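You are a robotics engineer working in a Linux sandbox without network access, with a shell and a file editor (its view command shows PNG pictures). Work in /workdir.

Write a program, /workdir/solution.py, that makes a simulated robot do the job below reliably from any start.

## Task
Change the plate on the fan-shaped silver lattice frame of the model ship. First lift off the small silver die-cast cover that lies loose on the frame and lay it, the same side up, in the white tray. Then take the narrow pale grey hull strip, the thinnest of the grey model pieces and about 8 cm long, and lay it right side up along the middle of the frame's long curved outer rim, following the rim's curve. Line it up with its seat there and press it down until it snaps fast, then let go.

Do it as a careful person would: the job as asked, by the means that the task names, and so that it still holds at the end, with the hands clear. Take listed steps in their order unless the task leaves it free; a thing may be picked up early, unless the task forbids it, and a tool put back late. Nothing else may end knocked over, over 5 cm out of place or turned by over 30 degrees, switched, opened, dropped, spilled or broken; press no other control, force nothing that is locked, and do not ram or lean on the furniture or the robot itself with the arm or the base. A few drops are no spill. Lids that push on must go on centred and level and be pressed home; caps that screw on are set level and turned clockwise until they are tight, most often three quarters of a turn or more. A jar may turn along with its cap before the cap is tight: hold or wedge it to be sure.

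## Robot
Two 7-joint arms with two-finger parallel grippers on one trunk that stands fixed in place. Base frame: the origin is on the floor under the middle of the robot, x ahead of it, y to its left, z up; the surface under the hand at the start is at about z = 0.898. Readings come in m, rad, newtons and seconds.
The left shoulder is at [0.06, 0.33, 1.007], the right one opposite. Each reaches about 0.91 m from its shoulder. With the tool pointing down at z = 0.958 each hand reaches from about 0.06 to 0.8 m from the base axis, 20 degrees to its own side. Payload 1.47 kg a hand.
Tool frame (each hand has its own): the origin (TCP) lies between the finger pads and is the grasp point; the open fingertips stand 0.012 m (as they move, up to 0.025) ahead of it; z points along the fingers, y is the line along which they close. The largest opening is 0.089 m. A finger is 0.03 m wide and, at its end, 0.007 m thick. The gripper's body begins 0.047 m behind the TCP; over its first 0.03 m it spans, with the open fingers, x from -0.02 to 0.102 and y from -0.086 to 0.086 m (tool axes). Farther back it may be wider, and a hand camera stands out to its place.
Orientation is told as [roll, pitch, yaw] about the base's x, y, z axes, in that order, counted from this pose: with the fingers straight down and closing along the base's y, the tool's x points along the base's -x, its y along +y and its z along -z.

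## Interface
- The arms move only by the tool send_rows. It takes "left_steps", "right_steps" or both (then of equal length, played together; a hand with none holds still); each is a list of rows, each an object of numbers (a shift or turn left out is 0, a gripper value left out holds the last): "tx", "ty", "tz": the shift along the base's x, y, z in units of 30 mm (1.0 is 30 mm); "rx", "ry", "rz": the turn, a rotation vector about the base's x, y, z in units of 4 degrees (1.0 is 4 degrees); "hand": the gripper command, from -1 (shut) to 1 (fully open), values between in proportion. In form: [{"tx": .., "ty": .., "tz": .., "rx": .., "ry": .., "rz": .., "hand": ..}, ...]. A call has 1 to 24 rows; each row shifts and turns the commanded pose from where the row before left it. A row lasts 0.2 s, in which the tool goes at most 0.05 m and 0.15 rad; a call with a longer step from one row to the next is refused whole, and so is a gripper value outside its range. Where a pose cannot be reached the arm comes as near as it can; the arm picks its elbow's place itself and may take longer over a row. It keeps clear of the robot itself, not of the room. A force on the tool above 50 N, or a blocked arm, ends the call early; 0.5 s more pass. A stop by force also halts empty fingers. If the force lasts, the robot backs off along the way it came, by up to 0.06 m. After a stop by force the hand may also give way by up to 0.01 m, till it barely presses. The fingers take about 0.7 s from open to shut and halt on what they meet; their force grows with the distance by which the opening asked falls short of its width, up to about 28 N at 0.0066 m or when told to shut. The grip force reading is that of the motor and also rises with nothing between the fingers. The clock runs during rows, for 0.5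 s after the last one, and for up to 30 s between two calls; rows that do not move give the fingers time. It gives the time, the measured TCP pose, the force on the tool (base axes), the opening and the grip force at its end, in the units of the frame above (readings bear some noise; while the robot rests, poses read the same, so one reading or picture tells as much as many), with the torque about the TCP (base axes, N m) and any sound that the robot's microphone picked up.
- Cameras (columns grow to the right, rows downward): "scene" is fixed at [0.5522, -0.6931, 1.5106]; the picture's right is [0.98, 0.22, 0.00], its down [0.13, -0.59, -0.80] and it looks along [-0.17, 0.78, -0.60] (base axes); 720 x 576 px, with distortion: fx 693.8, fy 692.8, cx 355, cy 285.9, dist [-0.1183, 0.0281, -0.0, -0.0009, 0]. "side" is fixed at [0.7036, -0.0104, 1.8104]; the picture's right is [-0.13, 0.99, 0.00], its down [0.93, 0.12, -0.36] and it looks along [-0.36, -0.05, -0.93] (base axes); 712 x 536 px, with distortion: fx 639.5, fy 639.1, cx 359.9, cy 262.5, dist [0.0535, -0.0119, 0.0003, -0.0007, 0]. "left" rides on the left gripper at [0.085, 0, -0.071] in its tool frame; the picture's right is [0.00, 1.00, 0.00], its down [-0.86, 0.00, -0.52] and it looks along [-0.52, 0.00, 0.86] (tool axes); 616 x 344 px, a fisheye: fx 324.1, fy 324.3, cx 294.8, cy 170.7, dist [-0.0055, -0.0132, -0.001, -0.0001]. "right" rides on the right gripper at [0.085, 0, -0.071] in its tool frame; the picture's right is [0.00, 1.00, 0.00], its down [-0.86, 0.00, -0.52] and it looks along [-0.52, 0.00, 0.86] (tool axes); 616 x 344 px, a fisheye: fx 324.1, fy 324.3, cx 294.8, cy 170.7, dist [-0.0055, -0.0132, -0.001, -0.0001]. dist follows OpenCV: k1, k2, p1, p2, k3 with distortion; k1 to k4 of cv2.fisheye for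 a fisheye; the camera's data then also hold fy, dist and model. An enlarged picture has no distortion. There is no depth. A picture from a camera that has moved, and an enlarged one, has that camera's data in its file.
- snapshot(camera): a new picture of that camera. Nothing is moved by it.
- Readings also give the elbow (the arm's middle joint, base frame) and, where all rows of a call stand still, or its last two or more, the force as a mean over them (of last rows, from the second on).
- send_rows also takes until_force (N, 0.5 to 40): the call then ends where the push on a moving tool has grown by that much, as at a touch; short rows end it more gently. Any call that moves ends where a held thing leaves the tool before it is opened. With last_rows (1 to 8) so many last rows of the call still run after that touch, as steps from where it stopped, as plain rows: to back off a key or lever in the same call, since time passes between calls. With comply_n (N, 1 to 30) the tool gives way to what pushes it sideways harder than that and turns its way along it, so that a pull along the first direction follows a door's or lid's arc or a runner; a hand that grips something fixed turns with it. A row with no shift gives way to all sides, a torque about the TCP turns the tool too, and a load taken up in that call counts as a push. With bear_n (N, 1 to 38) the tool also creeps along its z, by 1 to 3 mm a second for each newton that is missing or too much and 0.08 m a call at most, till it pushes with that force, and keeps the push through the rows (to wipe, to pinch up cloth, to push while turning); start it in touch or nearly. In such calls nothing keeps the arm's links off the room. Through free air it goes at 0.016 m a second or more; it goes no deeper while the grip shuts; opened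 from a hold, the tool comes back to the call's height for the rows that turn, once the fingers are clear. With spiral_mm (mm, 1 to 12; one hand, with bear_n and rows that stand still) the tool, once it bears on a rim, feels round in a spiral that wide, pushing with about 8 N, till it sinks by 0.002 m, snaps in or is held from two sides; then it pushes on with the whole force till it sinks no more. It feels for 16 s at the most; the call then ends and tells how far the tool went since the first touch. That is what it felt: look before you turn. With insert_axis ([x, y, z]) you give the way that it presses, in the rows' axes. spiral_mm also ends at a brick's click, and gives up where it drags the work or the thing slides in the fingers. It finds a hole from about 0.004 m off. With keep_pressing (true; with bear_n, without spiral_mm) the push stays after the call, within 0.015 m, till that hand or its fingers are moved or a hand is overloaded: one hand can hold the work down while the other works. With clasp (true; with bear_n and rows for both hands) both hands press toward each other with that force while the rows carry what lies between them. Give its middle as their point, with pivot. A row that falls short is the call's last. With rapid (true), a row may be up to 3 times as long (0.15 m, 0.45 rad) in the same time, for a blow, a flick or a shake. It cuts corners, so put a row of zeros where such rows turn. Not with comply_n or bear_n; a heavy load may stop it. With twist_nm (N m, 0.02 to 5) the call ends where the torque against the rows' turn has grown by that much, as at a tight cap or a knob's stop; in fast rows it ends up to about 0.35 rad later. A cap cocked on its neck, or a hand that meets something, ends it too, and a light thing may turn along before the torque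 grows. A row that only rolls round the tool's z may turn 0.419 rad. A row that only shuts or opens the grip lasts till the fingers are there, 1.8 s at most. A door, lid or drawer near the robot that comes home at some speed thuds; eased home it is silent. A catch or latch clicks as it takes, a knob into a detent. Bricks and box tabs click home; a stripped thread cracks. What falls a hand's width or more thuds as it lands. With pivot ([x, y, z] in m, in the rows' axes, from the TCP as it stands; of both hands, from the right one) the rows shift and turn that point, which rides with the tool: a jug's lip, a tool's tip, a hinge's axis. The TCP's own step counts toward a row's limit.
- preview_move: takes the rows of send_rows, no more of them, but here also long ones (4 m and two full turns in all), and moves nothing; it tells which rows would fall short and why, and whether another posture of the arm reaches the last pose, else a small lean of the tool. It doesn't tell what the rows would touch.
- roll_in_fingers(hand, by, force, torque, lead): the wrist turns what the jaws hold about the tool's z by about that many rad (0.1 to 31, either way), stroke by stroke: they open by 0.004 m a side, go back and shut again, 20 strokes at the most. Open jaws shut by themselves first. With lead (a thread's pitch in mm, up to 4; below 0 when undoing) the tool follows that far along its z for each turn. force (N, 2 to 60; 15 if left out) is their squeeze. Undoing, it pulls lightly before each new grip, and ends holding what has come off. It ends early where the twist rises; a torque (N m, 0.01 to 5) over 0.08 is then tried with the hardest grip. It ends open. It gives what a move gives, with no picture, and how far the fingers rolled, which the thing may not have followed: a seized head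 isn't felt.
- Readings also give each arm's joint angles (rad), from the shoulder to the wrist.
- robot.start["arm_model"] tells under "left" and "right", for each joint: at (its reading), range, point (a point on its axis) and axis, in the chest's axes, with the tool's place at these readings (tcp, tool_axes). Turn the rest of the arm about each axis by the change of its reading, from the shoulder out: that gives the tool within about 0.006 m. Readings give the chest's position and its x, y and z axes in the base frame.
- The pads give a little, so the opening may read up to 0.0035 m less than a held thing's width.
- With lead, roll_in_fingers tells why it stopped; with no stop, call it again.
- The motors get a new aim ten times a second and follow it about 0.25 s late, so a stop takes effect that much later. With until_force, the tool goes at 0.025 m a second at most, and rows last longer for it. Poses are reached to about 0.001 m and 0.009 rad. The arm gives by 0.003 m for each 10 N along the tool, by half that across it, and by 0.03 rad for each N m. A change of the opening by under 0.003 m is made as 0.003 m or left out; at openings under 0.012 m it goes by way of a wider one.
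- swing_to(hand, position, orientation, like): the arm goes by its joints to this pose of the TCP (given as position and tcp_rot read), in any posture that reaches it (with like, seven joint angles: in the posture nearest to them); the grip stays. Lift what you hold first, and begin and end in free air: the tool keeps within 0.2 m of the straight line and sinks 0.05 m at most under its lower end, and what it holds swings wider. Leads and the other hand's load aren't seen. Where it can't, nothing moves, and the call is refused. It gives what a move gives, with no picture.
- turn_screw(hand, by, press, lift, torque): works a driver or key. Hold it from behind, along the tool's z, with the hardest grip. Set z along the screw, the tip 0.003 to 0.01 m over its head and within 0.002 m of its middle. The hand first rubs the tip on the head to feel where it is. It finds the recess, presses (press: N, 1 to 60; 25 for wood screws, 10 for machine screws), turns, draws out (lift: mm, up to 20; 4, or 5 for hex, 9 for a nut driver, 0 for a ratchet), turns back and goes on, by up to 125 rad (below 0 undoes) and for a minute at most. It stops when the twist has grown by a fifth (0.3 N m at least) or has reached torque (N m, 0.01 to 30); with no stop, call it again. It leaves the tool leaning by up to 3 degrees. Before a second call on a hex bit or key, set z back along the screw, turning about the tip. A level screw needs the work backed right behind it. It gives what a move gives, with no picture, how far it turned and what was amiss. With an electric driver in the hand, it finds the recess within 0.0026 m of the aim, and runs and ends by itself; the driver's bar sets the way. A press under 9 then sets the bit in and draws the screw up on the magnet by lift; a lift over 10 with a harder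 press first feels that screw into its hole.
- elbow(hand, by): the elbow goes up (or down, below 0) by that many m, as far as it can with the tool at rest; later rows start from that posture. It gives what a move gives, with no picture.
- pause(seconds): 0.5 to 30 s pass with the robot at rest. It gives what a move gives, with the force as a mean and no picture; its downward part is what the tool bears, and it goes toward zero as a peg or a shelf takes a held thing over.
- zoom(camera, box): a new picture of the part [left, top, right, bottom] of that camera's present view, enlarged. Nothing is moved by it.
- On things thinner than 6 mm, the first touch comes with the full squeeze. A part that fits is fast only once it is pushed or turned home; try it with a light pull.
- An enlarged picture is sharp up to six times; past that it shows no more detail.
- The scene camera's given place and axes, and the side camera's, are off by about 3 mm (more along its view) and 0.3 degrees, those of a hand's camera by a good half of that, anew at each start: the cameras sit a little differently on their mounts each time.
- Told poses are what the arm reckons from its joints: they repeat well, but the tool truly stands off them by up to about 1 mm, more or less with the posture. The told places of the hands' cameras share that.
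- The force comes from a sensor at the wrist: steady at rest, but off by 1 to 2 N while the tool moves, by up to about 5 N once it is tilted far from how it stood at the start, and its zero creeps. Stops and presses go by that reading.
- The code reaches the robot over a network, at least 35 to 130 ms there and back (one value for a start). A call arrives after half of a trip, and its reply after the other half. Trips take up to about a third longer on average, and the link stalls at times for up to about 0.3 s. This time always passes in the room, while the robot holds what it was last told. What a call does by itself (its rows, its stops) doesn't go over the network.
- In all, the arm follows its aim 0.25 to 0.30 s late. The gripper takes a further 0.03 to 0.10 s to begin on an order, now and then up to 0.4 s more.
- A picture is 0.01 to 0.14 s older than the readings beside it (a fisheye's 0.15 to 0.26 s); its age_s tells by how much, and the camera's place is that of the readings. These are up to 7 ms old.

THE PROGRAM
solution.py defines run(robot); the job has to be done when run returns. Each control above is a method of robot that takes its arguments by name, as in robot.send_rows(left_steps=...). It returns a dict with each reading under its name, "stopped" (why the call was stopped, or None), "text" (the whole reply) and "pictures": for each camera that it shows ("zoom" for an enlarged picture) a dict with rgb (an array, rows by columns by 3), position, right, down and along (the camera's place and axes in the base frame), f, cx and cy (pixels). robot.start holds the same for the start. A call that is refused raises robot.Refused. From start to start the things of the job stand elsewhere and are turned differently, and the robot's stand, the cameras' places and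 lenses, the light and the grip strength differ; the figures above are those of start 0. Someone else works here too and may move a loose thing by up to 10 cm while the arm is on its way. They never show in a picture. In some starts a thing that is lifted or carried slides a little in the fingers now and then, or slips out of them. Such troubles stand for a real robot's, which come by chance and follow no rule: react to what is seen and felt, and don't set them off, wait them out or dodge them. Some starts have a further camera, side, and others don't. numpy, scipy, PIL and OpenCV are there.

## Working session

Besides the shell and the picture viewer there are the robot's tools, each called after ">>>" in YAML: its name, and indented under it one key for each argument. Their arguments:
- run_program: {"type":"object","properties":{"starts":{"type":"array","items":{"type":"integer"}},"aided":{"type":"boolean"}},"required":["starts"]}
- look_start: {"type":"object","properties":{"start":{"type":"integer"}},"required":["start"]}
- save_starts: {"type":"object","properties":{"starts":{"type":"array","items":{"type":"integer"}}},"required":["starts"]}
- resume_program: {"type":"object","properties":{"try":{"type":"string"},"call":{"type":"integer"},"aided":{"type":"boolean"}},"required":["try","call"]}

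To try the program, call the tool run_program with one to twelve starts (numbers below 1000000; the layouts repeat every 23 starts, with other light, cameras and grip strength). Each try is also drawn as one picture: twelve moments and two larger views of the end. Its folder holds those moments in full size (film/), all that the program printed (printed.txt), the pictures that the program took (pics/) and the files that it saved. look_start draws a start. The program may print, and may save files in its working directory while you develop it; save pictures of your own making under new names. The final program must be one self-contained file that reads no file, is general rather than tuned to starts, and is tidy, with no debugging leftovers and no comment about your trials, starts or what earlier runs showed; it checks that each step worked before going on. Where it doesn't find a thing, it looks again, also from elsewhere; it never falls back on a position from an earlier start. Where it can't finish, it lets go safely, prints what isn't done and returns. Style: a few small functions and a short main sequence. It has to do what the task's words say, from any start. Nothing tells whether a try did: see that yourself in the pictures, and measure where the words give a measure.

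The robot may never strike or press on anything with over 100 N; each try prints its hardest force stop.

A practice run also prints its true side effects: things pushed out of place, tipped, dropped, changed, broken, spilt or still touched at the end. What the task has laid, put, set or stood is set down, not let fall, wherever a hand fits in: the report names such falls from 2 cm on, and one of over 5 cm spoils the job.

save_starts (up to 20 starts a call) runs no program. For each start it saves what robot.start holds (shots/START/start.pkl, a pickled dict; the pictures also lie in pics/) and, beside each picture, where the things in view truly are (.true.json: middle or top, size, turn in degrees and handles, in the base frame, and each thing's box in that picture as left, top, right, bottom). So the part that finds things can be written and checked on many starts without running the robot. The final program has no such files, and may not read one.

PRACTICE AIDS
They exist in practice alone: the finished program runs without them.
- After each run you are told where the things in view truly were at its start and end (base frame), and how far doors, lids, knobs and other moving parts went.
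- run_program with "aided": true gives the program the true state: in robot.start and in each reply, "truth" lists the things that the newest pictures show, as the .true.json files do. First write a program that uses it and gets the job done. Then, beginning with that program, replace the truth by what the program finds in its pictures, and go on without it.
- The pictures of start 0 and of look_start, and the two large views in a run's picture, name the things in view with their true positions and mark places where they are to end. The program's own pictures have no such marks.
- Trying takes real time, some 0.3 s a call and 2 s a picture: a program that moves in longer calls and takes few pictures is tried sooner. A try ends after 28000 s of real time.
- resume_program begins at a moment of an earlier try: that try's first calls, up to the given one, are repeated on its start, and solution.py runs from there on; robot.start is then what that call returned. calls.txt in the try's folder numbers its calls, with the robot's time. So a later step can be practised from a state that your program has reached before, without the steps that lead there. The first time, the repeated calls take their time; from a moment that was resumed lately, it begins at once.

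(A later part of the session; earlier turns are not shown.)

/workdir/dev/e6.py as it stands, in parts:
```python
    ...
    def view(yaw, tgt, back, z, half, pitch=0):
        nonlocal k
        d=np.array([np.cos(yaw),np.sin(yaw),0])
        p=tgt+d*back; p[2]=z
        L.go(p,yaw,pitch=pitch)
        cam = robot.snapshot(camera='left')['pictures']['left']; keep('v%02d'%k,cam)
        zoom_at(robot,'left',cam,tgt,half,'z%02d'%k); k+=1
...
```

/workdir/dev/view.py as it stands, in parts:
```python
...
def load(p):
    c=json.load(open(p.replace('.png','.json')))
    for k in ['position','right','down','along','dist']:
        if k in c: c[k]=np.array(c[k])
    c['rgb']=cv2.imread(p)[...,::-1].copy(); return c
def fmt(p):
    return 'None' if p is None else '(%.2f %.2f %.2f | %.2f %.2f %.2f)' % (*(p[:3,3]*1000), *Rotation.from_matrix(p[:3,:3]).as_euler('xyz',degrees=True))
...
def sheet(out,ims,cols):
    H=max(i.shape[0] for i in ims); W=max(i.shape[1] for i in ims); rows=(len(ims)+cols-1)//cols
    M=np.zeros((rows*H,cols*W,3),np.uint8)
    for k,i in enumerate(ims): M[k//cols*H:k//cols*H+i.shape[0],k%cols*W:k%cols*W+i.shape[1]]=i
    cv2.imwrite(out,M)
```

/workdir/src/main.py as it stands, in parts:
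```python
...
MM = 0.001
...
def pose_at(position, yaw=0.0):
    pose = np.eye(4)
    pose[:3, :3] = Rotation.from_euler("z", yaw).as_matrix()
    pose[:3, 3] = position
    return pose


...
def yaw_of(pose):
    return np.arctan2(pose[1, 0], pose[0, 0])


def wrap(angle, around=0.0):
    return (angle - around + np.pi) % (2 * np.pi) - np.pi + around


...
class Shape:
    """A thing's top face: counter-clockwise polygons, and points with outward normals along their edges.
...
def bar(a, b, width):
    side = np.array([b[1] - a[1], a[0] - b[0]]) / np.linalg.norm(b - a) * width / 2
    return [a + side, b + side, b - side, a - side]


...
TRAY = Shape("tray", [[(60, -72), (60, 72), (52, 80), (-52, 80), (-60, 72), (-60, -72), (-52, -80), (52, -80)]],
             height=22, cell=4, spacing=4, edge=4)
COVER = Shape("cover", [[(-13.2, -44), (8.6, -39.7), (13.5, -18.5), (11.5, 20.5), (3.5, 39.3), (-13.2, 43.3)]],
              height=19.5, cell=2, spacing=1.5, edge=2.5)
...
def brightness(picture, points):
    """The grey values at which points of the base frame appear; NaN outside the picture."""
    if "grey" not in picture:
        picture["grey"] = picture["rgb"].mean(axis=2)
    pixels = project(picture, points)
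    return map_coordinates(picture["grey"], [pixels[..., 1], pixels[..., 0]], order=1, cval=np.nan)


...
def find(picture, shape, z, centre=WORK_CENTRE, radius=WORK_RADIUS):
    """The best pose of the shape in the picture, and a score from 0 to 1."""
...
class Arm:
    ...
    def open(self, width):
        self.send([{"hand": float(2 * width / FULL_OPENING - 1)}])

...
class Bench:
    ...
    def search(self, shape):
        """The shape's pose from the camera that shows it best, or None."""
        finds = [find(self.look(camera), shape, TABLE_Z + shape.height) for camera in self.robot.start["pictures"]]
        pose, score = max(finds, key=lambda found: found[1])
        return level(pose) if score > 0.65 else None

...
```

>>> run_program:
  starts: [0,2,5]
  aided: true

```text
start 0: the program ran to its end; ended at 362 s after 210 calls; force stops 0; side effects: none; picture: runs/018_start0/film.png
truly, at the start (base frame, m): die-cast hull cover middle [0.451, -0.101, 0.912], turned -90.0 degrees; parts tray top [0.62, -0.05, 0.903], turned -90.0 degrees; metal ship frame middle [0.42, -0.1, 0.903], turned -90.0 degrees; narrow hull strip middle [0.349, 0.148, 0.899], turned -90.0 degrees; port frame screw middle [0.339, -0.056, 0.913], turned to -0.0 degrees (shut 0.0, open 3240.0); starboard frame screw middle [0.339, -0.144, 0.913], turned to -0.0 degrees (shut 0.0, open 3240.0); tweezers middle [0.596, 0.08, 0.905], turned -21.0 degrees; tweezers leg middle [0.591, 0.088, 0.905], turned to -0.0 degrees (shut 0.0, open 5.0); phone middle [0.595, 0.243, 0.906], turned -96.0 degrees; remote number 9 key middle [0.651, 0.16, 0.917], slid to -0.0 (shut 0.0, open 0.001); remote number 8 key middle [0.654, 0.17, 0.917], slid to -0.0 (shut 0.0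, open 0.001); strip of black tape middle [0.549, -0.211, 0.9], turned -90.0 degrees; remote number 6 key middle [0.661, 0.157, 0.917], slid to -0.0 (shut 0.0, open 0.001); remote number 7 key middle [0.657, 0.181, 0.917], slid to -0.0 (shut 0.0, open 0.001); measuring cup middle [0.664, 0.11, 0.916], turned -90.0 degrees; remote number 5 key middle [0.664, 0.167, 0.917], slid to -0.0 (shut 0.0, open 0.001)
truly, at the end (base frame, m): die-cast hull cover middle [0.529, -0.041, 0.905], turned 73.0 degrees; parts tray top [0.62, -0.05, 0.903], turned -90.0 degrees; metal ship frame middle [0.42, -0.099, 0.903], turned -90.0 degrees; parts tray middle [0.62, -0.05, 0.91], turned -90.0 degrees; tweezers middle [0.596, 0.08, 0.905], turned -21.0 degrees; tweezers leg middle [0.591, 0.088, 0.905], turned to -0.0 degrees (shut 0.0, open 5.0); strip of black tape middle [0.549, -0.211, 0.9], turned -90.0 degrees; port frame screw middle [0.339, -0.056, 0.913], turned to 0.0 degrees (shut 0.0, open 3240.0); measuring cup middle [0.664, 0.11, 0.916], turned -90.0 degrees; nipper handle middle [0.611, -0.227, 0.904], turned to -0.0 degrees (shut 0.0, open 16.0); starboard frame screw middle [0.34, -0.144, 0.913], turned to 0.0 degrees (shut 0.0, open 3240.0); wooden stick middle [0.673, 0.127, 0.911], turned 141.0 degrees; long screwdriver middle [0.643, 0.146, 0.904], turned 156.0 degrees; large deck panel middle [0.715, -0.184, 0.905], turned -18.0 degrees; remote number 9 key middle [0.651, 0.16, 0.917], slid to -0.0 (shut 0.0, open 0.001); remote number 6 key middle [0.661, 0.157, 0.917], slid to -0.0 (shut 0.0, open 0.001)
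truly, parts that move: port frame screw turns from 0 (shut) to 3240 (open) degrees: -0 at the start, -0 to -0 on the way, 0 at the end; starboard frame screw turns from 0 (shut) to 3240 (open) degrees: -0 at the start, -0 to -0 on the way, 0 at the end; tweezers leg turns from 0 (shut) to 5 (open) degrees: -0 at the start, -0 to -0 on the way, -0 at the end; remote number 9 key slides from 0 (shut) to 1 (open) mm: -0 at the start, -0 to -0 on the way, -0 at the end; remote number 8 key slides from 0 (shut) to 1 (open) mm: -0 at the start, -0 to -0 on the way, -0 at the end; remote number 6 key slides from 0 (shut) to 1 (open) mm: -0 at the start, -0 to -0 on the way, -0 at the end; remote number 7 key slides from 0 (shut) to 1 (open) mm: -0 at the start, -0 to -0 on the way, -0 at the end; remote number 5 key slides from 0 (shut) to 1 (open) mm: -0 at the start, -0 to -0 on the way, -0 at the end

start 2: the program ran to its end; ended at 153 s after 99 calls; force stops 0; side effects: none; picture: runs/018_start2/film.png
truly, at the start (base frame, m): die-cast hull cover middle [0.421, -0.193, 0.912], turned -90.0 degrees; parts tray top [0.67, -0.05, 0.903], turned -90.0 degrees; metal ship frame middle [0.39, -0.192, 0.903], turned -90.0 degrees; narrow hull strip middle [0.399, 0.148, 0.899], turned -90.0 degrees; starboard frame screw middle [0.309, -0.236, 0.913], turned to -0.0 degrees (shut 0.0, open 3240.0); port frame screw middle [0.309, -0.148, 0.913], turned to -0.0 degrees (shut 0.0, open 3240.0); tweezers middle [0.646, 0.08, 0.905], turned -21.0 degrees; tweezers leg middle [0.641, 0.088, 0.905], turned to -0.0 degrees (shut 0.0, open 5.0); phone middle [0.645, 0.243, 0.906], turned -96.0 degrees; parts tray middle [0.67, -0.05, 0.91], turned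 -90.0 degrees; remote number 9 key middle [0.701, 0.16, 0.917], slid to -0.0 (shut 0.0, open 0.001); measuring cup middle [0.714, 0.11, 0.916], turned -90.0 degrees; remote number 8 key middle [0.704, 0.17, 0.917], slid to -0.0 (shut 0.0, open 0.001); remote number 6 key middle [0.711, 0.157, 0.917], slid to -0.0 (shut 0.0, open 0.001); remote number 7 key middle [0.707, 0.181, 0.917], slid to -0.0 (shut 0.0, open 0.001); remote number 5 key middle [0.714, 0.167, 0.917], slid to -0.0 (shut 0.0, open 0.001)
truly, at the end (base frame, m): die-cast hull cover middle [0.677, -0.059, 0.909], turned -72.0 degrees; parts tray top [0.711, -0.031, 0.903], turned -75.0 degrees; metal ship frame middle [0.39, -0.192, 0.903], turned -90.0 degrees; parts tray middle [0.711, -0.031, 0.91], turned -75.0 degrees; large deck panel middle [0.765, -0.184, 0.905], turned -18.0 degrees; tweezers middle [0.646, 0.08, 0.905], turned -21.0 degrees; small deck panel middle [0.819, -0.049, 0.904], turned -68.0 degrees; tweezers leg middle [0.641, 0.088, 0.905], turned to -0.0 degrees (shut 0.0, open 5.0); nipper handle middle [0.661, -0.227, 0.904], turned to -0.0 degrees (shut 0.0, open 16.0); measuring cup middle [0.714, 0.11, 0.916], turned -90.0 degrees; strip of black tape middle [0.599, -0.211, 0.9], turned -90.0 degrees; small screw middle [0.837, -0.126, 0.906], turned -171.0 degrees; screw box middle [0.838, -0.134, 0.908], turned -82.0 degrees; sprue nippers middle [0.707, -0.23, 0.904], turned -106.0 degrees; small screw middle [0.841, -0.15, 0.906], turned -52.0 degrees; wooden stick middle [0.723, 0.127, 0.911], turned 141.0 degrees
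truly, parts that move: starboard frame screw turns from 0 (shut) to 3240 (open) degrees: -0 at the start, -0 to -0 on the way, 0 at the end; port frame screw turns from 0 (shut) to 3240 (open) degrees: -0 at the start, -0 to -0 on the way, 0 at the end; tweezers leg turns from 0 (shut) to 5 (open) degrees: -0 at the start, -0 to -0 on the way, -0 at the end; remote number 9 key slides from 0 (shut) to 1 (open) mm: -0 at the start, -0 to -0 on the way, -0 at the end; remote number 8 key slides from 0 (shut) to 1 (open) mm: -0 at the start, -0 to -0 on the way, -0 at the end; remote number 6 key slides from 0 (shut) to 1 (open) mm: -0 at the start, -0 to -0 on the way, -0 at the end; remote number 7 key slides from 0 (shut) to 1 (open) mm: -0 at the start, -0 to -0 on the way, -0 at the end; remote number 5 key slides from 0 (shut) to 1 (open) mm: -0 at the start, -0 to -0 on the way, -0 at the end

start 5: the program ran to its end; ended at 292 s after 166 calls; force stops 0; side effects: parts tray was pushed out of place; parts tray is still touched; picture: runs/018_start5/film.png
truly, at the start (base frame, m): die-cast hull cover middle [0.496, -0.051, 0.912], turned -90.0 degrees; parts tray top [0.67, 0.0, 0.903], turned -90.0 degrees; metal ship frame middle [0.465, -0.05, 0.903], turned -90.0 degrees; narrow hull strip middle [0.399, 0.198, 0.899], turned -90.0 degrees; strip of black tape middle [0.599, -0.161, 0.9], turned -90.0 degrees; tweezers middle [0.646, 0.13, 0.905], turned -21.0 degrees; tweezers leg middle [0.641, 0.138, 0.905], turned to -0.0 degrees (shut 0.0, open 5.0); nipper handle middle [0.661, -0.177, 0.904], turned to -0.0 degrees (shut 0.0, open 16.0); phone middle [0.645, 0.293, 0.906], turned -96.0 degrees; computer mouse middle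 [0.661, -0.287, 0.918], turned -78.0 degrees; parts tray middle [0.67, 0.0, 0.91], turned -90.0 degrees
truly, at the end (base frame, m): die-cast hull cover middle [0.692, 0.0, 0.929], turned -91.0 degrees; parts tray top [0.729, -0.002, 0.921], turned -84.0 degrees; metal ship frame middle [0.465, -0.05, 0.903], turned -90.0 degrees; parts tray middle [0.729, -0.001, 0.928], turned -84.0 degrees; tweezers middle [0.646, 0.13, 0.905], turned -21.0 degrees; tweezers leg middle [0.641, 0.138, 0.905], turned to -0.0 degrees (shut 0.0, open 5.0); large deck panel middle [0.765, -0.134, 0.905], turned -18.0 degrees; measuring cup middle [0.714, 0.16, 0.916], turned -90.0 degrees; small deck panel middle [0.828, 0.001, 0.904], turned -78.0 degrees; nipper handle middle [0.661, -0.177, 0.904], turned to -0.0 degrees (shut 0.0, open 16.0); strip of black tape middle [0.599, -0.161, 0.9], turned -90.0 degrees; small screw middle [0.824, -0.095, 0.906], turned -70.0 degrees; small screw middle [0.83, -0.085, 0.906], turned 138.0 degrees; small screw middle [0.831, -0.093, 0.906], turned 156.0 degrees; small screw middle [0.838, -0.085, 0.906], turned -117.0 degrees; screw box middle [0.838, -0.084, 0.908], turned -82.0 degrees
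truly, parts that move: tweezers leg turns from 0 (shut) to 5 (open) degrees: -0 at the start, -0 to -0 on the way, -0 at the end; nipper handle turns from 0 (shut) to 16 (open) degrees: -0 at the start, -0 to -0 on the way, -0 at the end; work light key slides from 0 (shut) to 1 (open) mm: -0 at the start, -0 to -0 on the way, -0 at the end; lamp remote key slides from 0 (shut) to 1 (open) mm: -0 at the start, -0 to -0 on the way, -0 at the end; work light dimmer key slides from 0 (shut) to 1 (open) mm: -0 at the start, -0 to -0 on the way, -0 at the end; remote number 9 key slides from 0 (shut) to 1 (open) mm: -0 at the start, -0 to -0 on the way, -0 at the end; port frame screw turns from 0 (shut) to 3240 (open) degrees: 0 at the start, 0 to 0 on the way, 0 at the end; starboard frame screw turns from 0 (shut) to 3240 (open) degrees: 0 at the start, 0 to 0 on the way, 0 at the end
```

```bash
cd /workdir && for s in 0 2 5; do echo == $s; grep -E '^(PICK|DROP|RESET)' runs/018_start$s/log.txt | cut -c1-130; done
```

```text
== 0
PICK touch 930.6 op 25.2 -> 25.2 [0.451, -0.101, 0.933] -91.0 0
DROP rim-30 wall-81 [0.481, -0.083, 0.913] 1.0 2 [0.906, 0.92]
PICK touch 930.3 op 25.2 -> 25.2 [0.481, -0.083, 0.935] 0.0 2
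DROP rim-10 wall-61 [0.507, -0.098, 0.913] 1.0 4 [0.905, 0.921]
PICK touch 930.5 op 25.6 -> 25.6 [0.506, -0.097, 0.933] 0.0 4
RESET [0.621, -0.051, 0.909] -91.0 0
PICK touch 927.8 op 25.2 -> 25.2 [0.622, -0.051, 0.933] -93.0 0
DROP rim+8 wall-43 [0.52, -0.101, 0.919] -1.0 9 [0.906, 0.932]
PICK touch 931.5 op 24.8 -> 24.8 [0.522, -0.101, 0.94] -3.0 9
RESET [0.62, -0.051, 0.909] -96.0 0
PICK touch 927.9 op 25.2 -> 25.2 [0.619, -0.051, 0.932] -97.0 0
DROP rim+30 wall-21 [0.53, -0.058, 0.919] -11.0 13 [0.903, 0.934]
PICK touch 930.2 op 25.2 -> 25.2 [0.519, -0.055, 0.932] -13.0 8
RESET [0.62, -0.039, 0.909] -91.0 0
PICK touch 927.9 op 25.2 -> 25.2 [0.62, -0.039, 0.934] -92.0 0
DROP rim+16 wall-35 [0.518, -0.054, 0.916] 16.0 13 [0.9, 0.932]
PICK touch 930.3 op 25.2 -> 25.2 [0.514, -0.055, 0.936] 14.0 12
RESET [0.621, -0.046, 0.909] -88.0 0
PICK touch 927.8 op 25.2 -> 25.2 [0.622, -0.046, 0.932] -89.0 0
DROP rim+39 wall-12 [0.528, -0.037, 0.919] 3.0 12 [0.904, 0.933]
PICK touch 923.9 op 24.8 -> 24.8 [0.527, -0.037, 0.946] 2.0 12
RESET [0.616, -0.052, 0.909] -91.0 0
PICK touch 927.9 op 25.2 -> 25.2 [0.616, -0.052, 0.933] -92.0 0
DROP rim+48 wall-3 [0.529, -0.041, 0.905] 73.0 8 [0.896, 0.914]
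PICK touch 941.5 op 0.0 -> 0.0 [0.529, -0.041, 0.905] 73.0 8
PICK touch 936.3 op 0.0 -> 0.0 [0.529, -0.041, 0.905] 73.0 8
PICK touch 936.3 op 0.0 -> 0.0 [0.529, -0.041, 0.905] 73.0 8
== 2
PICK touch 931.5 op 25.4 -> 25.4 [0.421, -0.194, 0.933] -91.0 0
DROP rim-30 wall-161 [0.457, -0.173, 0.913] -3.0 2 [0.906, 0.92]
PICK touch 931.3 op 25.4 -> 25.4 [0.457, -0.174, 0.934] -5.0 2
DROP rim-10 wall-141 [0.468, -0.158, 0.911] 10.0 11 [0.897, 0.925]
PICK touch 932.6 op 25.4 -> 25.4 [0.468, -0.159, 0.931] 9.0 11
RESET [0.67, -0.054, 0.909] -90.0 0
PICK touch 928.8 op 25.4 -> 25.4 [0.67, -0.054, 0.932] -91.0 0
DROP rim+8 wall-123 [0.497, -0.165, 0.909] -19.0 10 [0.896, 0.922]
PICK touch 931.2 op 25.4 -> 25.4 [0.5, -0.167, 0.929] -22.0 9
RESET [0.677, -0.059, 0.909] -72.0 0
PICK touch 943.6 op 0.0 -> 0.0 [0.677, -0.059, 0.909] -72.0 0
PICK touch 943.9 op 0.0 -> 0.0 [0.677, -0.059, 0.909] -72.0 0
PICK touch 944.3 op 0.0 -> 0.0 [0.677, -0.059, 0.909] -72.0 0
== 5
PICK touch 930.7 op 25.1 -> 25.1 [0.496, -0.051, 0.932] -91.0 0
DROP rim-30 wall-86 [0.522, -0.05, 0.913] 25.0 1 [0.906, 0.92]
PICK touch 930.7 op 25.1 -> 25.1 [0.521, -0.05, 0.933] 24.0 1
DROP rim-10 wall-66 [0.547, -0.055, 0.913] 29.0 5 [0.906, 0.92]
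PICK touch 931.5 op 25.7 -> 25.7 [0.546, -0.055, 0.933] 27.0 5
RESET [0.671, 0.0, 0.909] -91.0 0
PICK touch 928.2 op 25.1 -> 25.1 [0.671, 0.0, 0.93] -92.0 0
DROP rim+8 wall-48 [0.563, -0.043, 0.912] 7.0 9 [0.9, 0.924]
PICK touch 932.2 op 25.1 -> 25.1 [0.564, -0.043, 0.933] 6.0 9
RESET [0.668, 0.0, 0.909] -94.0 0
PICK touch 928.4 op 25.1 -> 25.1 [0.668, 0.0, 0.93] -95.0 0
DROP rim+30 wall-26 [0.576, -0.061, 0.919] -9.0 10 [0.906, 0.933]
PICK touch 924.6 op 24.8 -> 24.8 [0.576, -0.061, 0.946] -10.0 10
RESET [0.669, -0.004, 0.909] -98.0 0
PICK touch 928.5 op 24.8 -> 24.8 [0.67, -0.006, 0.93] -99.0 0
DROP rim+21 wall-35 [0.571, -0.021, 0.917] -11.0 13 [0.902, 0.933]
PICK touch 930.9 op 25.1 -> 25.1 [0.569, -0.02, 0.93] -13.0 7
RESET [0.679, 0.0, 0.909] -77.0 0
PICK touch 938.8 op 2.6 -> 2.6 [0.691, 0.001, 0.929] -82.0 1
PICK touch 939.2 op 2.6 -> 2.6 [0.687, -0.001, 0.93] -85.0 1
PICK touch 939.3 op 2.6 -> 2.6 [0.692, 0.0, 0.929] -91.0 1
```

```bash
cd /workdir && cat > dev/coverset.py <<'E'
import re,ast
def coverset():
    out=[]
    for run in sorted(glob.glob('runs/01[78]_start*')):
        ps=sorted(glob.glob(run+'/pics/*_right.png'))[1:]
        ls=[l for l in open(run+'/log.txt') if l.startswith(('DROP','RESET'))]
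        for p,l in zip(ps,ls):
            m=re.search(r'(\[.*?\]) (\S+) (\S+)',l); out.append((p,np.array(ast.literal_eval(m[1])),float(m[2]),float(m[3]),l[:4]))
    for s,c,y,t in [(6,(.573,-.08,.908),-92,28),(2,(.671,-.048,.909),-91,0),(3,(.705,-.054,.909),-92,0),(5,(.657,-.004,.909),-93,0),(7,(.489,-.12,.903),-112,0),(1,(.707,-.006,.909),-92,0)]:
        out.append((sorted(glob.glob(f'runs/016_start{s}/pics/*_right.png'))[1 if s==6 else 2],np.array(c),y,t,'DROP'))
    return out
E
cat > /tmp/a.py <<'E'
exec(open('/workdir/dev/view.py').read()); exec(open('/workdir/dev/coverset.py').read())
S=[s for s in coverset() if s[4]=='DROP']
print(len(S))
ims=[]
for p,c,y,t,_ in S:
    pic=load(p); ax=np.arange(-0.08,0.08,0.001)
    g=np.stack(np.broadcast_arrays(c[0]+ax,c[1]-ax[:,None],0.915),-1)
    v=np.nan_to_num(brightness(pic,g)).astype(np.uint8)
    ims.append(cv2.cvtColor(v,cv2.COLOR_GRAY2BGR))
sheet('/tmp/s.png',ims,8)
E
python3 /tmp/a.py
```

```text
35
```

View /tmp/s.png

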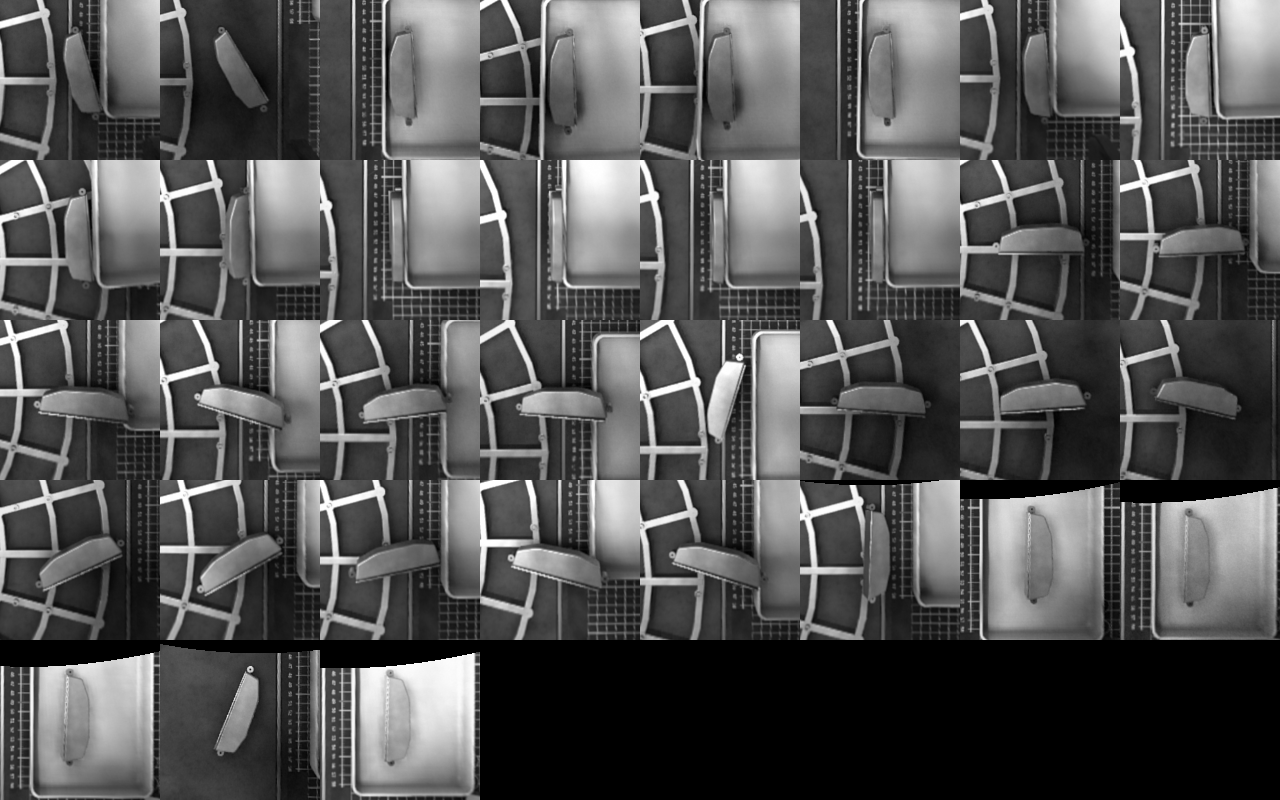

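```bash
cd /workdir && cat > dev/t_outline.py <<'E'
exec(open('/workdir/dev/view.py').read()); exec(open('/workdir/dev/coverset.py').read())
from scipy.ndimage import gaussian_filter
def outline(picture, shape, z, centre, radius, cell=1.5*MM, s0=0.6, s1=1.0, g0=0.04, lam=0.7, ero=7):
    axis=np.arange(-radius,radius,cell)
    grid=np.stack(np.broadcast_arrays(centre[0]+axis,centre[1]+axis[:,None],z),-1)
    view=np.log(brightness(picture,grid)+30)
    slope=np.nan_to_num(gaussian_filter(view,s0,order=(0,1))+1j*gaussian_filter(view,s0,order=(1,0)))
    power=gaussian_filter(abs(slope)**2,s1)
    grain=gaussian_filter(slope**2,s1)/(power+g0**2)
    busy=power/(power+g0**2)
    ch=[c.astype(np.float32) for c in (grain.real,grain.imag,busy)]
    best=np.full(view.shape,-9.,np.float32); by=np.zeros_like(best); h=int(0.05/cell)
    for yaw in np.radians(np.arange(0,360,4)):
        R=pose_at((0,0,0),yaw)[:3,:3]
        c,r=np.round((shape.points@R.T)[:,:2]/cell+h).astype(int).T
        n=(shape.normals@R.T)@[1,1j,0]
        K=np.zeros((2*h+1,2*h+1),complex); np.add.at(K,(r,c),n**2/len(n))
        I=np.zeros(K.shape,np.uint8); cv2.fillPoly(I,[np.c_[c,r].astype(np.int32)],1); I=cv2.erode(I,np.ones((ero,ero),np.uint8))
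        m=sum(cv2.filter2D(a,-1,k.astype(np.float32),borderType=cv2.BORDER_CONSTANT) for a,k in zip(ch,(K.real,K.imag,-lam*I/I.sum())))
        by[m>best]=yaw; best=np.maximum(best,m)
    peaks=np.argwhere(best==maximum_filter(best,11))
    peaks=sorted(map(tuple,peaks),key=lambda p:-best[p])[:8]
    return [(pose_at(grid[p],by[p]),best[p]) for p in peaks]
def ev(args):
    (p,c,y,t,kind),kw=args
    r=outline(load(p),COVER,0.915,c+[0.02,0,0],0.13,**kw)
    ok=lambda q:np.linalg.norm(q[:2,3]-c[:2])<0.012 and abs(wrap(2*(yaw_of(q)-np.radians(y+90))))<0.35
    tr=max([s for q,s in r if ok(q)]+[0]); fa=max([s for q,s in r if np.linalg.norm(q[:2,3]-c[:2])>0.02]+[0])
    e=(r[0][0][:2,3]-c[:2])@pose_at((0,0,0),np.radians(y+90))[:2,:2]*1000
    return tr,fa,e[0],e[1]
if __name__=='__main__':
    from multiprocessing import Pool
    cv2.setNumThreads(1)
    S=[s for s in coverset() if abs(s[3]-90)>5]
    with Pool(8) as P:
        for kw in eval(sys.argv[1]):
            R=np.array(P.map(ev,[(s,kw) for s in S]))
            print(kw,'true min %.2f p10 %.2f med %.2f | false max %.2f med %.2f | margin min %.2f | lat sd %.1f max %.1f'%(R[:,0].min(),np.percentile(R[:,0],10),np.median(R[:,0]),R[:,1].max(),np.median(R[:,1]),(R[:,0]-R[:,1]).min(),R[:,2].std(),abs(R[:,2]).max()))
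        if len(sys.argv)>2:
            for s,r in zip(S,R):
                if r[0]-r[1]<float(sys.argv[2]): print(s[0],s[1:],r.round(2))
E
nproc; time python3 dev/t_outline.py "[{},dict(g0=0.02),dict(g0=0.01),dict(s1=1.5,g0=0.02),dict(lam=0.3,g0=0.02),dict(lam=1.0,g0=0.02),dict(ero=9,g0=0.02)]" 0.1
```

```text
2
{} true min 0.00 p10 0.33 med 0.46 | false max 0.59 med 0.37 | margin min -0.40 | lat sd 33.8 max 112.3
{'g0': 0.02} true min 0.00 p10 0.19 med 0.32 | false max 0.53 med 0.28 | margin min -0.35 | lat sd 26.4 max 110.8
{'g0': 0.01} true min 0.00 p10 0.08 med 0.18 | false max 0.46 med 0.18 | margin min -0.36 | lat sd 37.3 max 114.5
{'s1': 1.5, 'g0': 0.02} true min 0.00 p10 0.14 med 0.22 | false max 0.54 med 0.24 | margin min -0.39 | lat sd 35.5 max 102.1
{'lam': 0.3, 'g0': 0.02} true min 0.00 p10 0.46 med 0.57 | false max 0.61 med 0.47 | margin min -0.41 | lat sd 31.7 max 110.9
{'lam': 1.0, 'g0': 0.02} true min 0.00 p10 0.00 med 0.16 | false max 0.47 med 0.20 | margin min -0.47 | lat sd 39.7 max 114.5
{'ero': 9, 'g0': 0.02} true min 0.00 p10 0.21 med 0.35 | false max 0.55 med 0.30 | margin min -0.43 | lat sd 28.0 max 110.8
runs/017_start2/pics/051_right.png (array([ 0.628, -0.052,  0.909]), -87.0, 180.0, 'DROP') [0.39 0.32 1.26 4.94]
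runs/017_start2/pics/072_right.png (array([ 0.427, -0.192,  0.919]), -88.0, 179.0, 'RESE') [ 0.34  0.39 67.43 97.21]
runs/017_start2/pics/107_right.png (array([ 0.426, -0.191,  0.919]), -88.0, 179.0, 'RESE') [ 0.35  0.39 67.43 97.21]
runs/017_start2/pics/140_right.png (array([ 0.426, -0.192,  0.919]), -88.0, 179.0, 'RESE') [ 0.38  0.39 70.43 97.1 ]
runs/017_start2/pics/153_right.png (array([ 0.622, -0.061,  0.91 ]), -87.0, 180.0, 'DROP') [ 0.37  0.31 -0.24  5.02]
runs/017_start5/pics/047_right.png (array([ 0.499, -0.05 ,  0.912]), -88.0, 180.0, 'RESE') [ 0.28  0.24 -1.93  2.07]
runs/017_start5/pics/062_right.png (array([ 0.616, -0.001,  0.905]), -88.0, 180.0, 'DROP') [ 0.41  0.32 -1.82  5.07]
runs/017_start5/pics/081_right.png (array([ 0.499, -0.049,  0.912]), -88.0, 180.0, 'RESE') [ 0.27  0.25 -1.93  2.07]
runs/017_start5/pics/096_right.png (array([ 0.522, -0.021,  0.912]), -85.0, 180.0, 'DROP') [  0.33   0.35  24.58 -91.99]
runs/017_start5/pics/115_right.png (array([ 0.498, -0.048,  0.912]), -88.0, 180.0, 'RESE') [ 0.26  0.26 35.57 44.29]
runs/017_start5/pics/129_right.png (array([ 0.566, -0.031,  0.908]), -88.0, 151.0, 'DROP') [  0.     0.31  -9.41 -83.22]
runs/018_start0/pics/058_right.png (array([ 0.621, -0.051,  0.909]), -91.0, 0.0, 'RESE') [  0.26   0.48 -28.03  30.02]
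runs/018_start0/pics/097_right.png (array([ 0.62 , -0.051,  0.909]), -96.0, 0.0, 'RESE') [  0.25   0.47 -29.2   29.11]
runs/018_start0/pics/113_right.png (array([ 0.53 , -0.058,  0.919]), -11.0, 13.0, 'DROP') [ 0.38  0.29 -1.98 -2.93]
runs/018_start0/pics/134_right.png (array([ 0.62 , -0.039,  0.909]), -91.0, 0.0, 'RESE') [  0.22   0.48 -26.35  19.54]
runs/018_start0/pics/169_right.png (array([ 0.621, -0.046,  0.909]), -88.0, 0.0, 'RESE') [  0.24   0.54 -26.58  26.94]
runs/018_start0/pics/204_right.png (array([ 0.616, -0.052,  0.909]), -91.0, 0.0, 'RESE') [  0.25   0.55 -26.55  31.54]
runs/018_start2/pics/058_right.png (array([ 0.67 , -0.054,  0.909]), -90.0, 0.0, 'RESE') [  0.32   0.48 -29.    32.  ]
runs/018_start2/pics/093_right.png (array([ 0.677, -0.059,  0.909]), -72.0, 0.0, 'RESE') [ 0.34  0.27 -0.36  5.37]
runs/018_start5/pics/058_right.png (array([0.671, 0.   , 0.909]), -91.0, 0.0, 'RESE') [  0.     0.43 -34.13  35.91]
runs/018_start5/pics/096_right.png (array([0.668, 0.   , 0.909]), -94.0, 0.0, 'RESE') [  0.24   0.46 -33.08  35.78]
runs/018_start5/pics/132_right.png (array([ 0.669, -0.004,  0.909]), -98.0, 0.0, 'RESE') [  0.     0.38 -12.72  65.37]
runs/018_start5/pics/167_right.png (array([0.679, 0.   , 0.909]), -77.0, 0.0, 'RESE') [ 0.18  0.37 31.9  87.06]
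runs/016_start6/pics/022_right.png (array([ 0.573, -0.08 ,  0.908]), -92, 28, 'DROP') [   0.2     0.28   -8.79 -106.37]
runs/016_start2/pics/027_right.png (array([ 0.671, -0.048,  0.909]), -91, 0, 'DROP') [0.34 0.33 2.41 5.04]
runs/016_start3/pics/026_right.png (array([ 0.705, -0.054,  0.909]), -92, 0, 'DROP') [  0.29   0.32 110.77 -91.69]
runs/016_start5/pics/026_right.png (array([ 0.657, -0.004,  0.909]), -93, 0, 'DROP') [  0.34   0.4  -32.3    4.82]
runs/016_start1/pics/026_right.png (array([ 0.707, -0.006,  0.909]), -92, 0, 'DROP') [  0.27   0.38 -31.02  14.43]
real	2m0.358s
user	3m43.052s
sys	0m1.376s
```

```bash
cd /workdir && cat > dev/t_blob.py <<'E'
exec(open('/workdir/dev/view.py').read()); exec(open('/workdir/dev/coverset.py').read())
import pickle
from scipy.ndimage import gaussian_filter
def disc(n): return cv2.getStructuringElement(cv2.MORPH_ELLIPSE,(n,n))
def trays():
    if os.path.exists('/tmp/trays.pkl'): return pickle.load(open('/tmp/trays.pkl','rb'))
    T={}
    for p,c,y,t,k in coverset():
        T[p]=find(load(p),TRAY,0.92,c,0.3); print(p,fmt(T[p][0]),round(T[p][1],2))
    pickle.dump(T,open('/tmp/trays.pkl','wb')); return T
if __name__=='__main__':
    T=trays(); ims=[]
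    for p,c,y,t,k in coverset():
        if abs(t-90)<5 or (t>90 and k!='DROP'): continue
        pic=load(p); tray=T[p][0]; ax=np.arange(-0.08,0.08,0.001)
        g=np.stack(np.broadcast_arrays(c[0]+ax,c[1]-ax[:,None],0.914),-1)
        v=brightness(pic,g); dark=np.nanpercentile(v,20); v=np.nan_to_num(v,nan=dark)
        loc=np.abs((g-tray[:3,3])@tray[:3,:3])[...,:2]-[0.06,0.08]; out=loc.max(-1)
        solid=cv2.morphologyEx(np.where(out>0.003,v,dark),cv2.MORPH_OPEN,disc(13))
        s=gaussian_filter(v,0.7)
        cre=cv2.morphologyEx(s,cv2.MORPH_BLACKHAT,disc(5))/s*(out<-0.010)
        ims.append(np.clip(np.dstack([solid,solid,solid+cre*2500]),0,255).astype(np.uint8))
    sheet('/tmp/s.png',ims,8)
E
python3 dev/t_blob.py | awk '$NF<0.55'
```

```text
runs/017_start2/pics/016_right.png (398.34 -124.23 919.92 | -0.01 -0.01 90.33) 0.29
runs/017_start2/pics/036_right.png (227.60 -338.72 919.93 | 0.01 -0.01 -179.73) 0.25
runs/017_start2/pics/107_right.png (471.04 -170.55 926.04 | -0.00 -0.05 -0.69) 0.51
runs/017_start2/pics/140_right.png (471.95 -170.29 927.46 | 0.00 -0.06 -0.97) 0.52
runs/017_start5/pics/047_right.png (560.58 -19.25 912.73 | 0.06 -0.03 93.72) 0.31
runs/017_start5/pics/081_right.png (560.82 -23.17 911.06 | 0.08 -0.05 93.11) 0.28
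runs/017_start5/pics/115_right.png (557.50 -20.91 915.87 | 0.03 -0.01 98.04) 0.17
runs/017_start5/pics/158_right.png (551.76 -31.99 917.65 | -0.01 -0.03 102.37) 0.17
runs/017_start5/pics/192_right.png (566.32 -23.04 919.19 | 0.02 -0.00 89.87) 0.32
runs/017_start5/pics/225_right.png (566.99 -21.98 918.21 | 0.03 -0.02 95.85) 0.21
runs/017_start5/pics/258_right.png (547.53 -23.69 919.05 | 0.02 -0.01 94.40) 0.15
runs/018_start2/pics/019_right.png (397.01 -122.60 919.53 | -0.01 -0.00 91.61) 0.22
runs/018_start2/pics/038_right.png (671.49 -72.95 920.65 | -0.02 0.01 102.62) 0.24
runs/018_start2/pics/093_right.png (532.93 -3.10 920.52 | -0.00 0.00 0.14) 0.28
runs/018_start5/pics/167_right.png (541.12 42.31 919.72 | 0.01 0.01 179.86) 0.33
runs/016_start5/pics/026_right.png (745.08 16.27 920.43 | -0.01 -0.00 113.00) 0.24
runs/016_start1/pics/026_right.png (707.08 -27.16 907.24 | 0.12 0.00 89.94) 0.52
```

View /tmp/s.png

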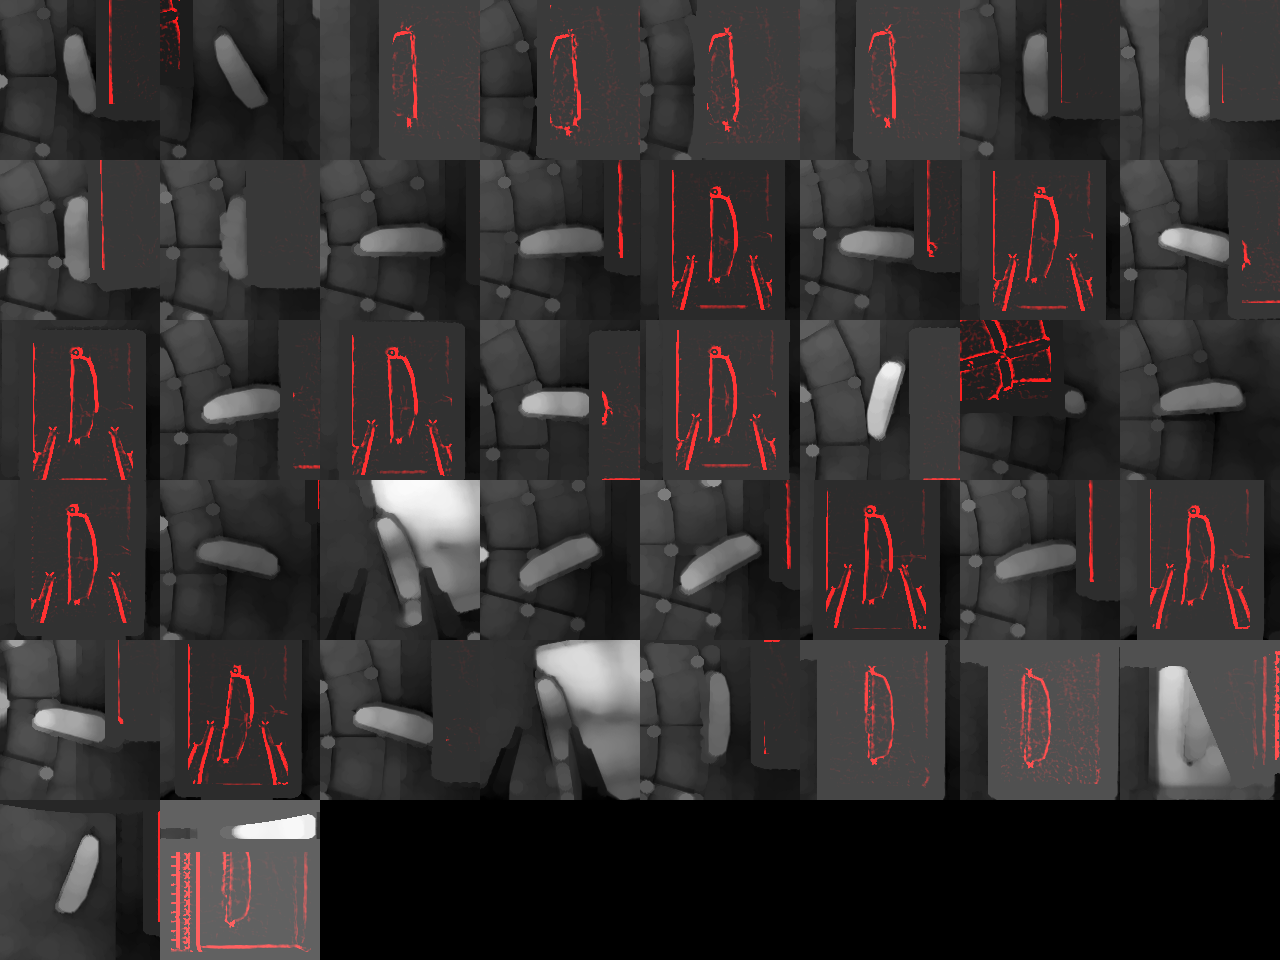

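```bash
cd /workdir && cat > dev/t_blob2.py <<'E'
exec(open('/workdir/dev/t_blob.py').read().split("if __name__")[0])
def outline_shape(P,w):
    P=np.array(P,float)
    return Shape('cover',[bar(a,b,w) for a,b in zip(P,np.roll(P,-1,axis=0))],height=16,cell=1.5,spacing=3,edge=1)
P1=[(-12,-40),(6,-38),(12,-20),(12,20),(6,38),(-12,40)]
P2=[(-11,-38),(5,-37),(11,-20),(11,20),(5,37),(-11,38)]
def match(view,grid,shape,count=6):
    view=(view+3*(np.indices(view.shape).sum(axis=0)%2)).astype(np.float32)
    best,best_yaw=np.zeros_like(view),np.zeros_like(view)
    for yaw in np.radians(np.arange(0,360,4)):
        corners=[p@pose_at((0,0,0),yaw)[:2,:2].T/shape.cell for p in shape.polygons]
        low=np.floor(np.vstack(corners).min(axis=0)).astype(int)-4
        size=np.ceil(np.vstack(corners).max(axis=0)).astype(int)+5-low
        template=np.zeros(4*size[::-1],np.uint8)
        for polygon in corners: cv2.fillPoly(template,[np.round(4*(polygon-low)+1.5).astype(np.int32)],255)
        template=cv2.resize(template,tuple(size),interpolation=cv2.INTER_AREA).astype(np.float32)
        m=cv2.matchTemplate(view,template,cv2.TM_CCOEFF_NORMED)
        m=cv2.warpAffine(m,np.c_[np.eye(2),-low],view.shape)
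        best_yaw[m>best],best=yaw,np.maximum(best,m)
    peaks=np.argwhere((best==maximum_filter(best,11))&(best>0.1))
    peaks=sorted(map(tuple,peaks),key=lambda p:-best[p])[:count]
    return [(pose_at(grid[p],best_yaw[p]),best[p]) for p in peaks]
def evidence(pic,tray,centre,radius,cell=1.5*MM,a=0.4,b=0.06,m=0.012,op=9):
    ax=np.arange(-radius,radius,cell)
    g=np.stack(np.broadcast_arrays(centre[0]+ax,centre[1]+ax[:,None],0.914),-1)
    v=np.log(brightness(pic,g)+10); seen=np.isfinite(v); dark=np.nanpercentile(v,20); v=np.nan_to_num(v,nan=dark)
    out=(np.abs((g-tray[:3,3])@tray[:3,:3])[...,:2]-[0.06,0.08]).max(-1)
    solid=cv2.morphologyEx(np.where(out>0.003,v,dark),cv2.MORPH_OPEN,disc(op))
    e=cv2.morphologyEx(solid,cv2.MORPH_GRADIENT,disc(3))/a*(out>0.006)
    cre=cv2.morphologyEx(gaussian_filter(v,0.6),cv2.MORPH_BLACKHAT,disc(5))/b*(out<-m)
    return 255*gaussian_filter(np.minimum(e+cre,1)**2,0.7),g
def cases():
    T=trays(); C=[]
    for p,c,y,t,k in coverset():
        if t>80 and (k!='DROP' or t<170): continue
        tray=T[p][0]
        if T[p][1]<0.55:
            if '017' in p[:9] and '016_right' not in p or p[:9]=='runs/018_' and k!='DROP': continue
            n=p.split('start')[1].split('/')[0]
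            tt=[x for x in json.load(open(f'shots/{n}/pics/000_scene.true.json'))['things'] if x['name']=='parts tray' and 'top' in x][0]['top']
            tray=pose_at((tt[0],tt[1],0.92))
        C.append((p,c,y,t,tray))
    return C
def ev(args):
    (p,c,y,t,tray),kw=args; kw=dict(kw)
    sh=outline_shape(kw.pop('P',P1),kw.pop('w',4))
    r=match(*evidence(load(p),tray,c+[0.02,0,0],0.16,**kw),sh)
    ok=lambda q:np.linalg.norm(q[:2,3]-c[:2])<0.02 and abs(wrap(2*(yaw_of(q)-np.radians(y+90))))<0.35
    tr=max([s for q,s in r if ok(q)]+[0]); fa=max([s for q,s in r if np.linalg.norm(q[:2,3]-c[:2])>0.03]+[0])
    e=(r[0][0][:2,3]-c[:2])@pose_at((0,0,0),np.radians(y+90))[:2,:2]*1000
    return tr,fa,e[0],e[1],np.degrees(wrap(2*(yaw_of(r[0][0])-np.radians(y+90))))/2
if __name__=='__main__':
    from multiprocessing import Pool
    cv2.setNumThreads(1); S=cases()
    with Pool(2) as P:
        for kw in eval(sys.argv[1]):
            R=np.array(P.map(ev,[(s,kw) for s in S]))
            print(str(kw)[-40:],'true min %.2f p10 %.2f med %.2f | false max %.2f med %.2f | margin min %.2f | lat sd %.1f max %.1f yaw max %.0f'%(R[:,0].min(),np.percentile(R[:,0],10),np.median(R[:,0]),R[:,1].max(),np.median(R[:,1]),(R[:,0]-R[:,1]).min(),R[:,2].std(),abs(R[:,2]).max(),abs(R[:,4]).max()))
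        if len(sys.argv)>2:
            for s,r in zip(S,R):
                if r[0]-r[1]<float(sys.argv[2]): print(s[0],s[1:4],r.round(2))
E
time python3 dev/t_blob2.py "[{},dict(P=P2),dict(P=P2,w=5),dict(P=P2,m=0.015,w=5)]" 0.12
```

```text
{} true min 0.00 p10 0.48 med 0.56 | false max 0.64 med 0.53 | margin min -0.64 | lat sd 38.2 max 130.7 yaw max 89
11, -20), (11, 20), (5, 37), (-11, 38)]} true min 0.00 p10 0.00 med 0.55 | false max 0.60 med 0.53 | margin min -0.58 | lat sd 59.1 max 139.7 yaw max 90
, (11, 20), (5, 37), (-11, 38)], 'w': 5} true min 0.00 p10 0.00 med 0.55 | false max 0.58 med 0.52 | margin min -0.58 | lat sd 45.7 max 130.7 yaw max 89
(5, 37), (-11, 38)], 'm': 0.015, 'w': 5} true min 0.00 p10 0.00 med 0.53 | false max 0.57 med 0.51 | margin min -0.54 | lat sd 42.7 max 114.4 yaw max 89
runs/017_start0/pics/016_right.png (array([ 0.537, -0.092,  0.905]), -74.0, 180.0) [ 0.6   0.53 -0.13  6.8  -8.  ]
runs/017_start2/pics/051_right.png (array([ 0.628, -0.052,  0.909]), -87.0, 180.0) [ 0.54  0.51  3.07 10.85  1.  ]
runs/017_start2/pics/086_right.png (array([ 0.455, -0.162,  0.92 ]), -89.0, 174.0) [  0.52   0.54 105.91  79.66  -1.  ]
runs/017_start2/pics/121_right.png (array([ 0.498, -0.174,  0.917]), -87.0, 176.0) [0.54 0.53 2.99 9.36 5.  ]
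runs/017_start2/pics/153_right.png (array([ 0.622, -0.061,  0.91 ]), -87.0, 180.0) [ 0.57  0.5   2.29 -4.13 -3.  ]
runs/017_start5/pics/016_right.png (array([ 0.595, -0.045,  0.906]), -85.0, 180.0) [  0.     0.51 107.56  64.87  -5.  ]
runs/017_start5/pics/062_right.png (array([ 0.616, -0.001,  0.905]), -88.0, 180.0) [ 0.53  0.52 -4.87  3.67 -2.  ]
runs/017_start5/pics/096_right.png (array([ 0.522, -0.021,  0.912]), -85.0, 180.0) [  0.     0.54  60.06 -64.98  87.  ]
runs/018_start0/pics/019_right.png (array([ 0.481, -0.083,  0.913]), 1.0, 2.0) [  0.47   0.49  73.82 -96.8   89.  ]
runs/018_start0/pics/038_right.png (array([ 0.507, -0.098,  0.913]), 1.0, 4.0) [  0.47   0.51  45.97 112.21 -75.  ]
runs/018_start0/pics/076_right.png (array([ 0.52 , -0.101,  0.919]), -1.0, 9.0) [   0.      0.49   82.23 -127.08  -89.  ]
runs/018_start0/pics/113_right.png (array([ 0.53 , -0.058,  0.919]), -11.0, 13.0) [   0.      0.5    55.97 -112.38  -79.  ]
runs/018_start0/pics/150_right.png (array([ 0.518, -0.054,  0.916]), 16.0, 13.0) [   0.47    0.49   73.86 -114.29   -6.  ]
runs/018_start0/pics/169_right.png (array([ 0.621, -0.046,  0.909]), -88.0, 0.0) [0.68 0.56 2.67 4.91 2.  ]
runs/018_start0/pics/185_right.png (array([ 0.528, -0.037,  0.919]), 3.0, 12.0) [  0.     0.49 114.43  81.62 -13.  ]
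runs/018_start2/pics/019_right.png (array([ 0.457, -0.173,  0.913]), -3.0, 2.0) [  0.     0.52  91.35 -99.86 -87.  ]
runs/018_start2/pics/038_right.png (array([ 0.468, -0.158,  0.911]), 10.0, 11.0) [  0.     0.5   35.58 103.9  -84.  ]
runs/018_start2/pics/058_right.png (array([ 0.67 , -0.054,  0.909]), -90.0, 0.0) [0.59 0.54 1.   9.5  4.  ]
runs/018_start2/pics/076_right.png (array([ 0.497, -0.165,  0.909]), -19.0, 10.0) [  0.49   0.5   16.88  99.94 -51.  ]
runs/018_start5/pics/019_right.png (array([ 0.522, -0.05 ,  0.913]), 25.0, 1.0) [   0.      0.53  -13.17 -107.51   65.  ]
runs/018_start5/pics/038_right.png (array([ 0.547, -0.055,  0.913]), 29.0, 5.0) [  0.     0.52  -6.38 -86.79  61.  ]
runs/018_start5/pics/076_right.png (array([ 0.563, -0.043,  0.912]), 7.0, 9.0) [0.49 0.48 1.29 6.39 7.  ]
runs/018_start5/pics/096_right.png (array([0.668, 0.   , 0.909]), -94.0, 0.0) [ 0.63  0.56 -0.95  6.45  0.  ]
runs/018_start5/pics/112_right.png (array([ 0.576, -0.061,  0.919]), -9.0, 10.0) [  0.     0.54  69.42  25.17 -77.  ]
runs/018_start5/pics/148_right.png (array([ 0.571, -0.021,  0.917]), -11.0, 13.0) [   0.43    0.48   71.84 -115.41  -79.  ]
runs/016_start2/pics/027_right.png (array([ 0.671, -0.048,  0.909]), -91, 0) [ 0.56  0.53 -0.69 10.99  9.  ]
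runs/016_start3/pics/026_right.png (array([ 0.705, -0.054,  0.909]), -92, 0) [ 0.61  0.51 -3.83  9.37 10.  ]
runs/016_start5/pics/026_right.png (array([ 0.657, -0.004,  0.909]), -93, 0) [  0.52   0.54 -94.42  15.08  11.  ]
runs/016_start1/pics/026_right.png (array([ 0.707, -0.006,  0.909]), -92, 0) [ 0.52  0.51 -2.33  9.42 10.  ]
real	0m15.713s
user	0m27.585s
sys	0m0.715s
```

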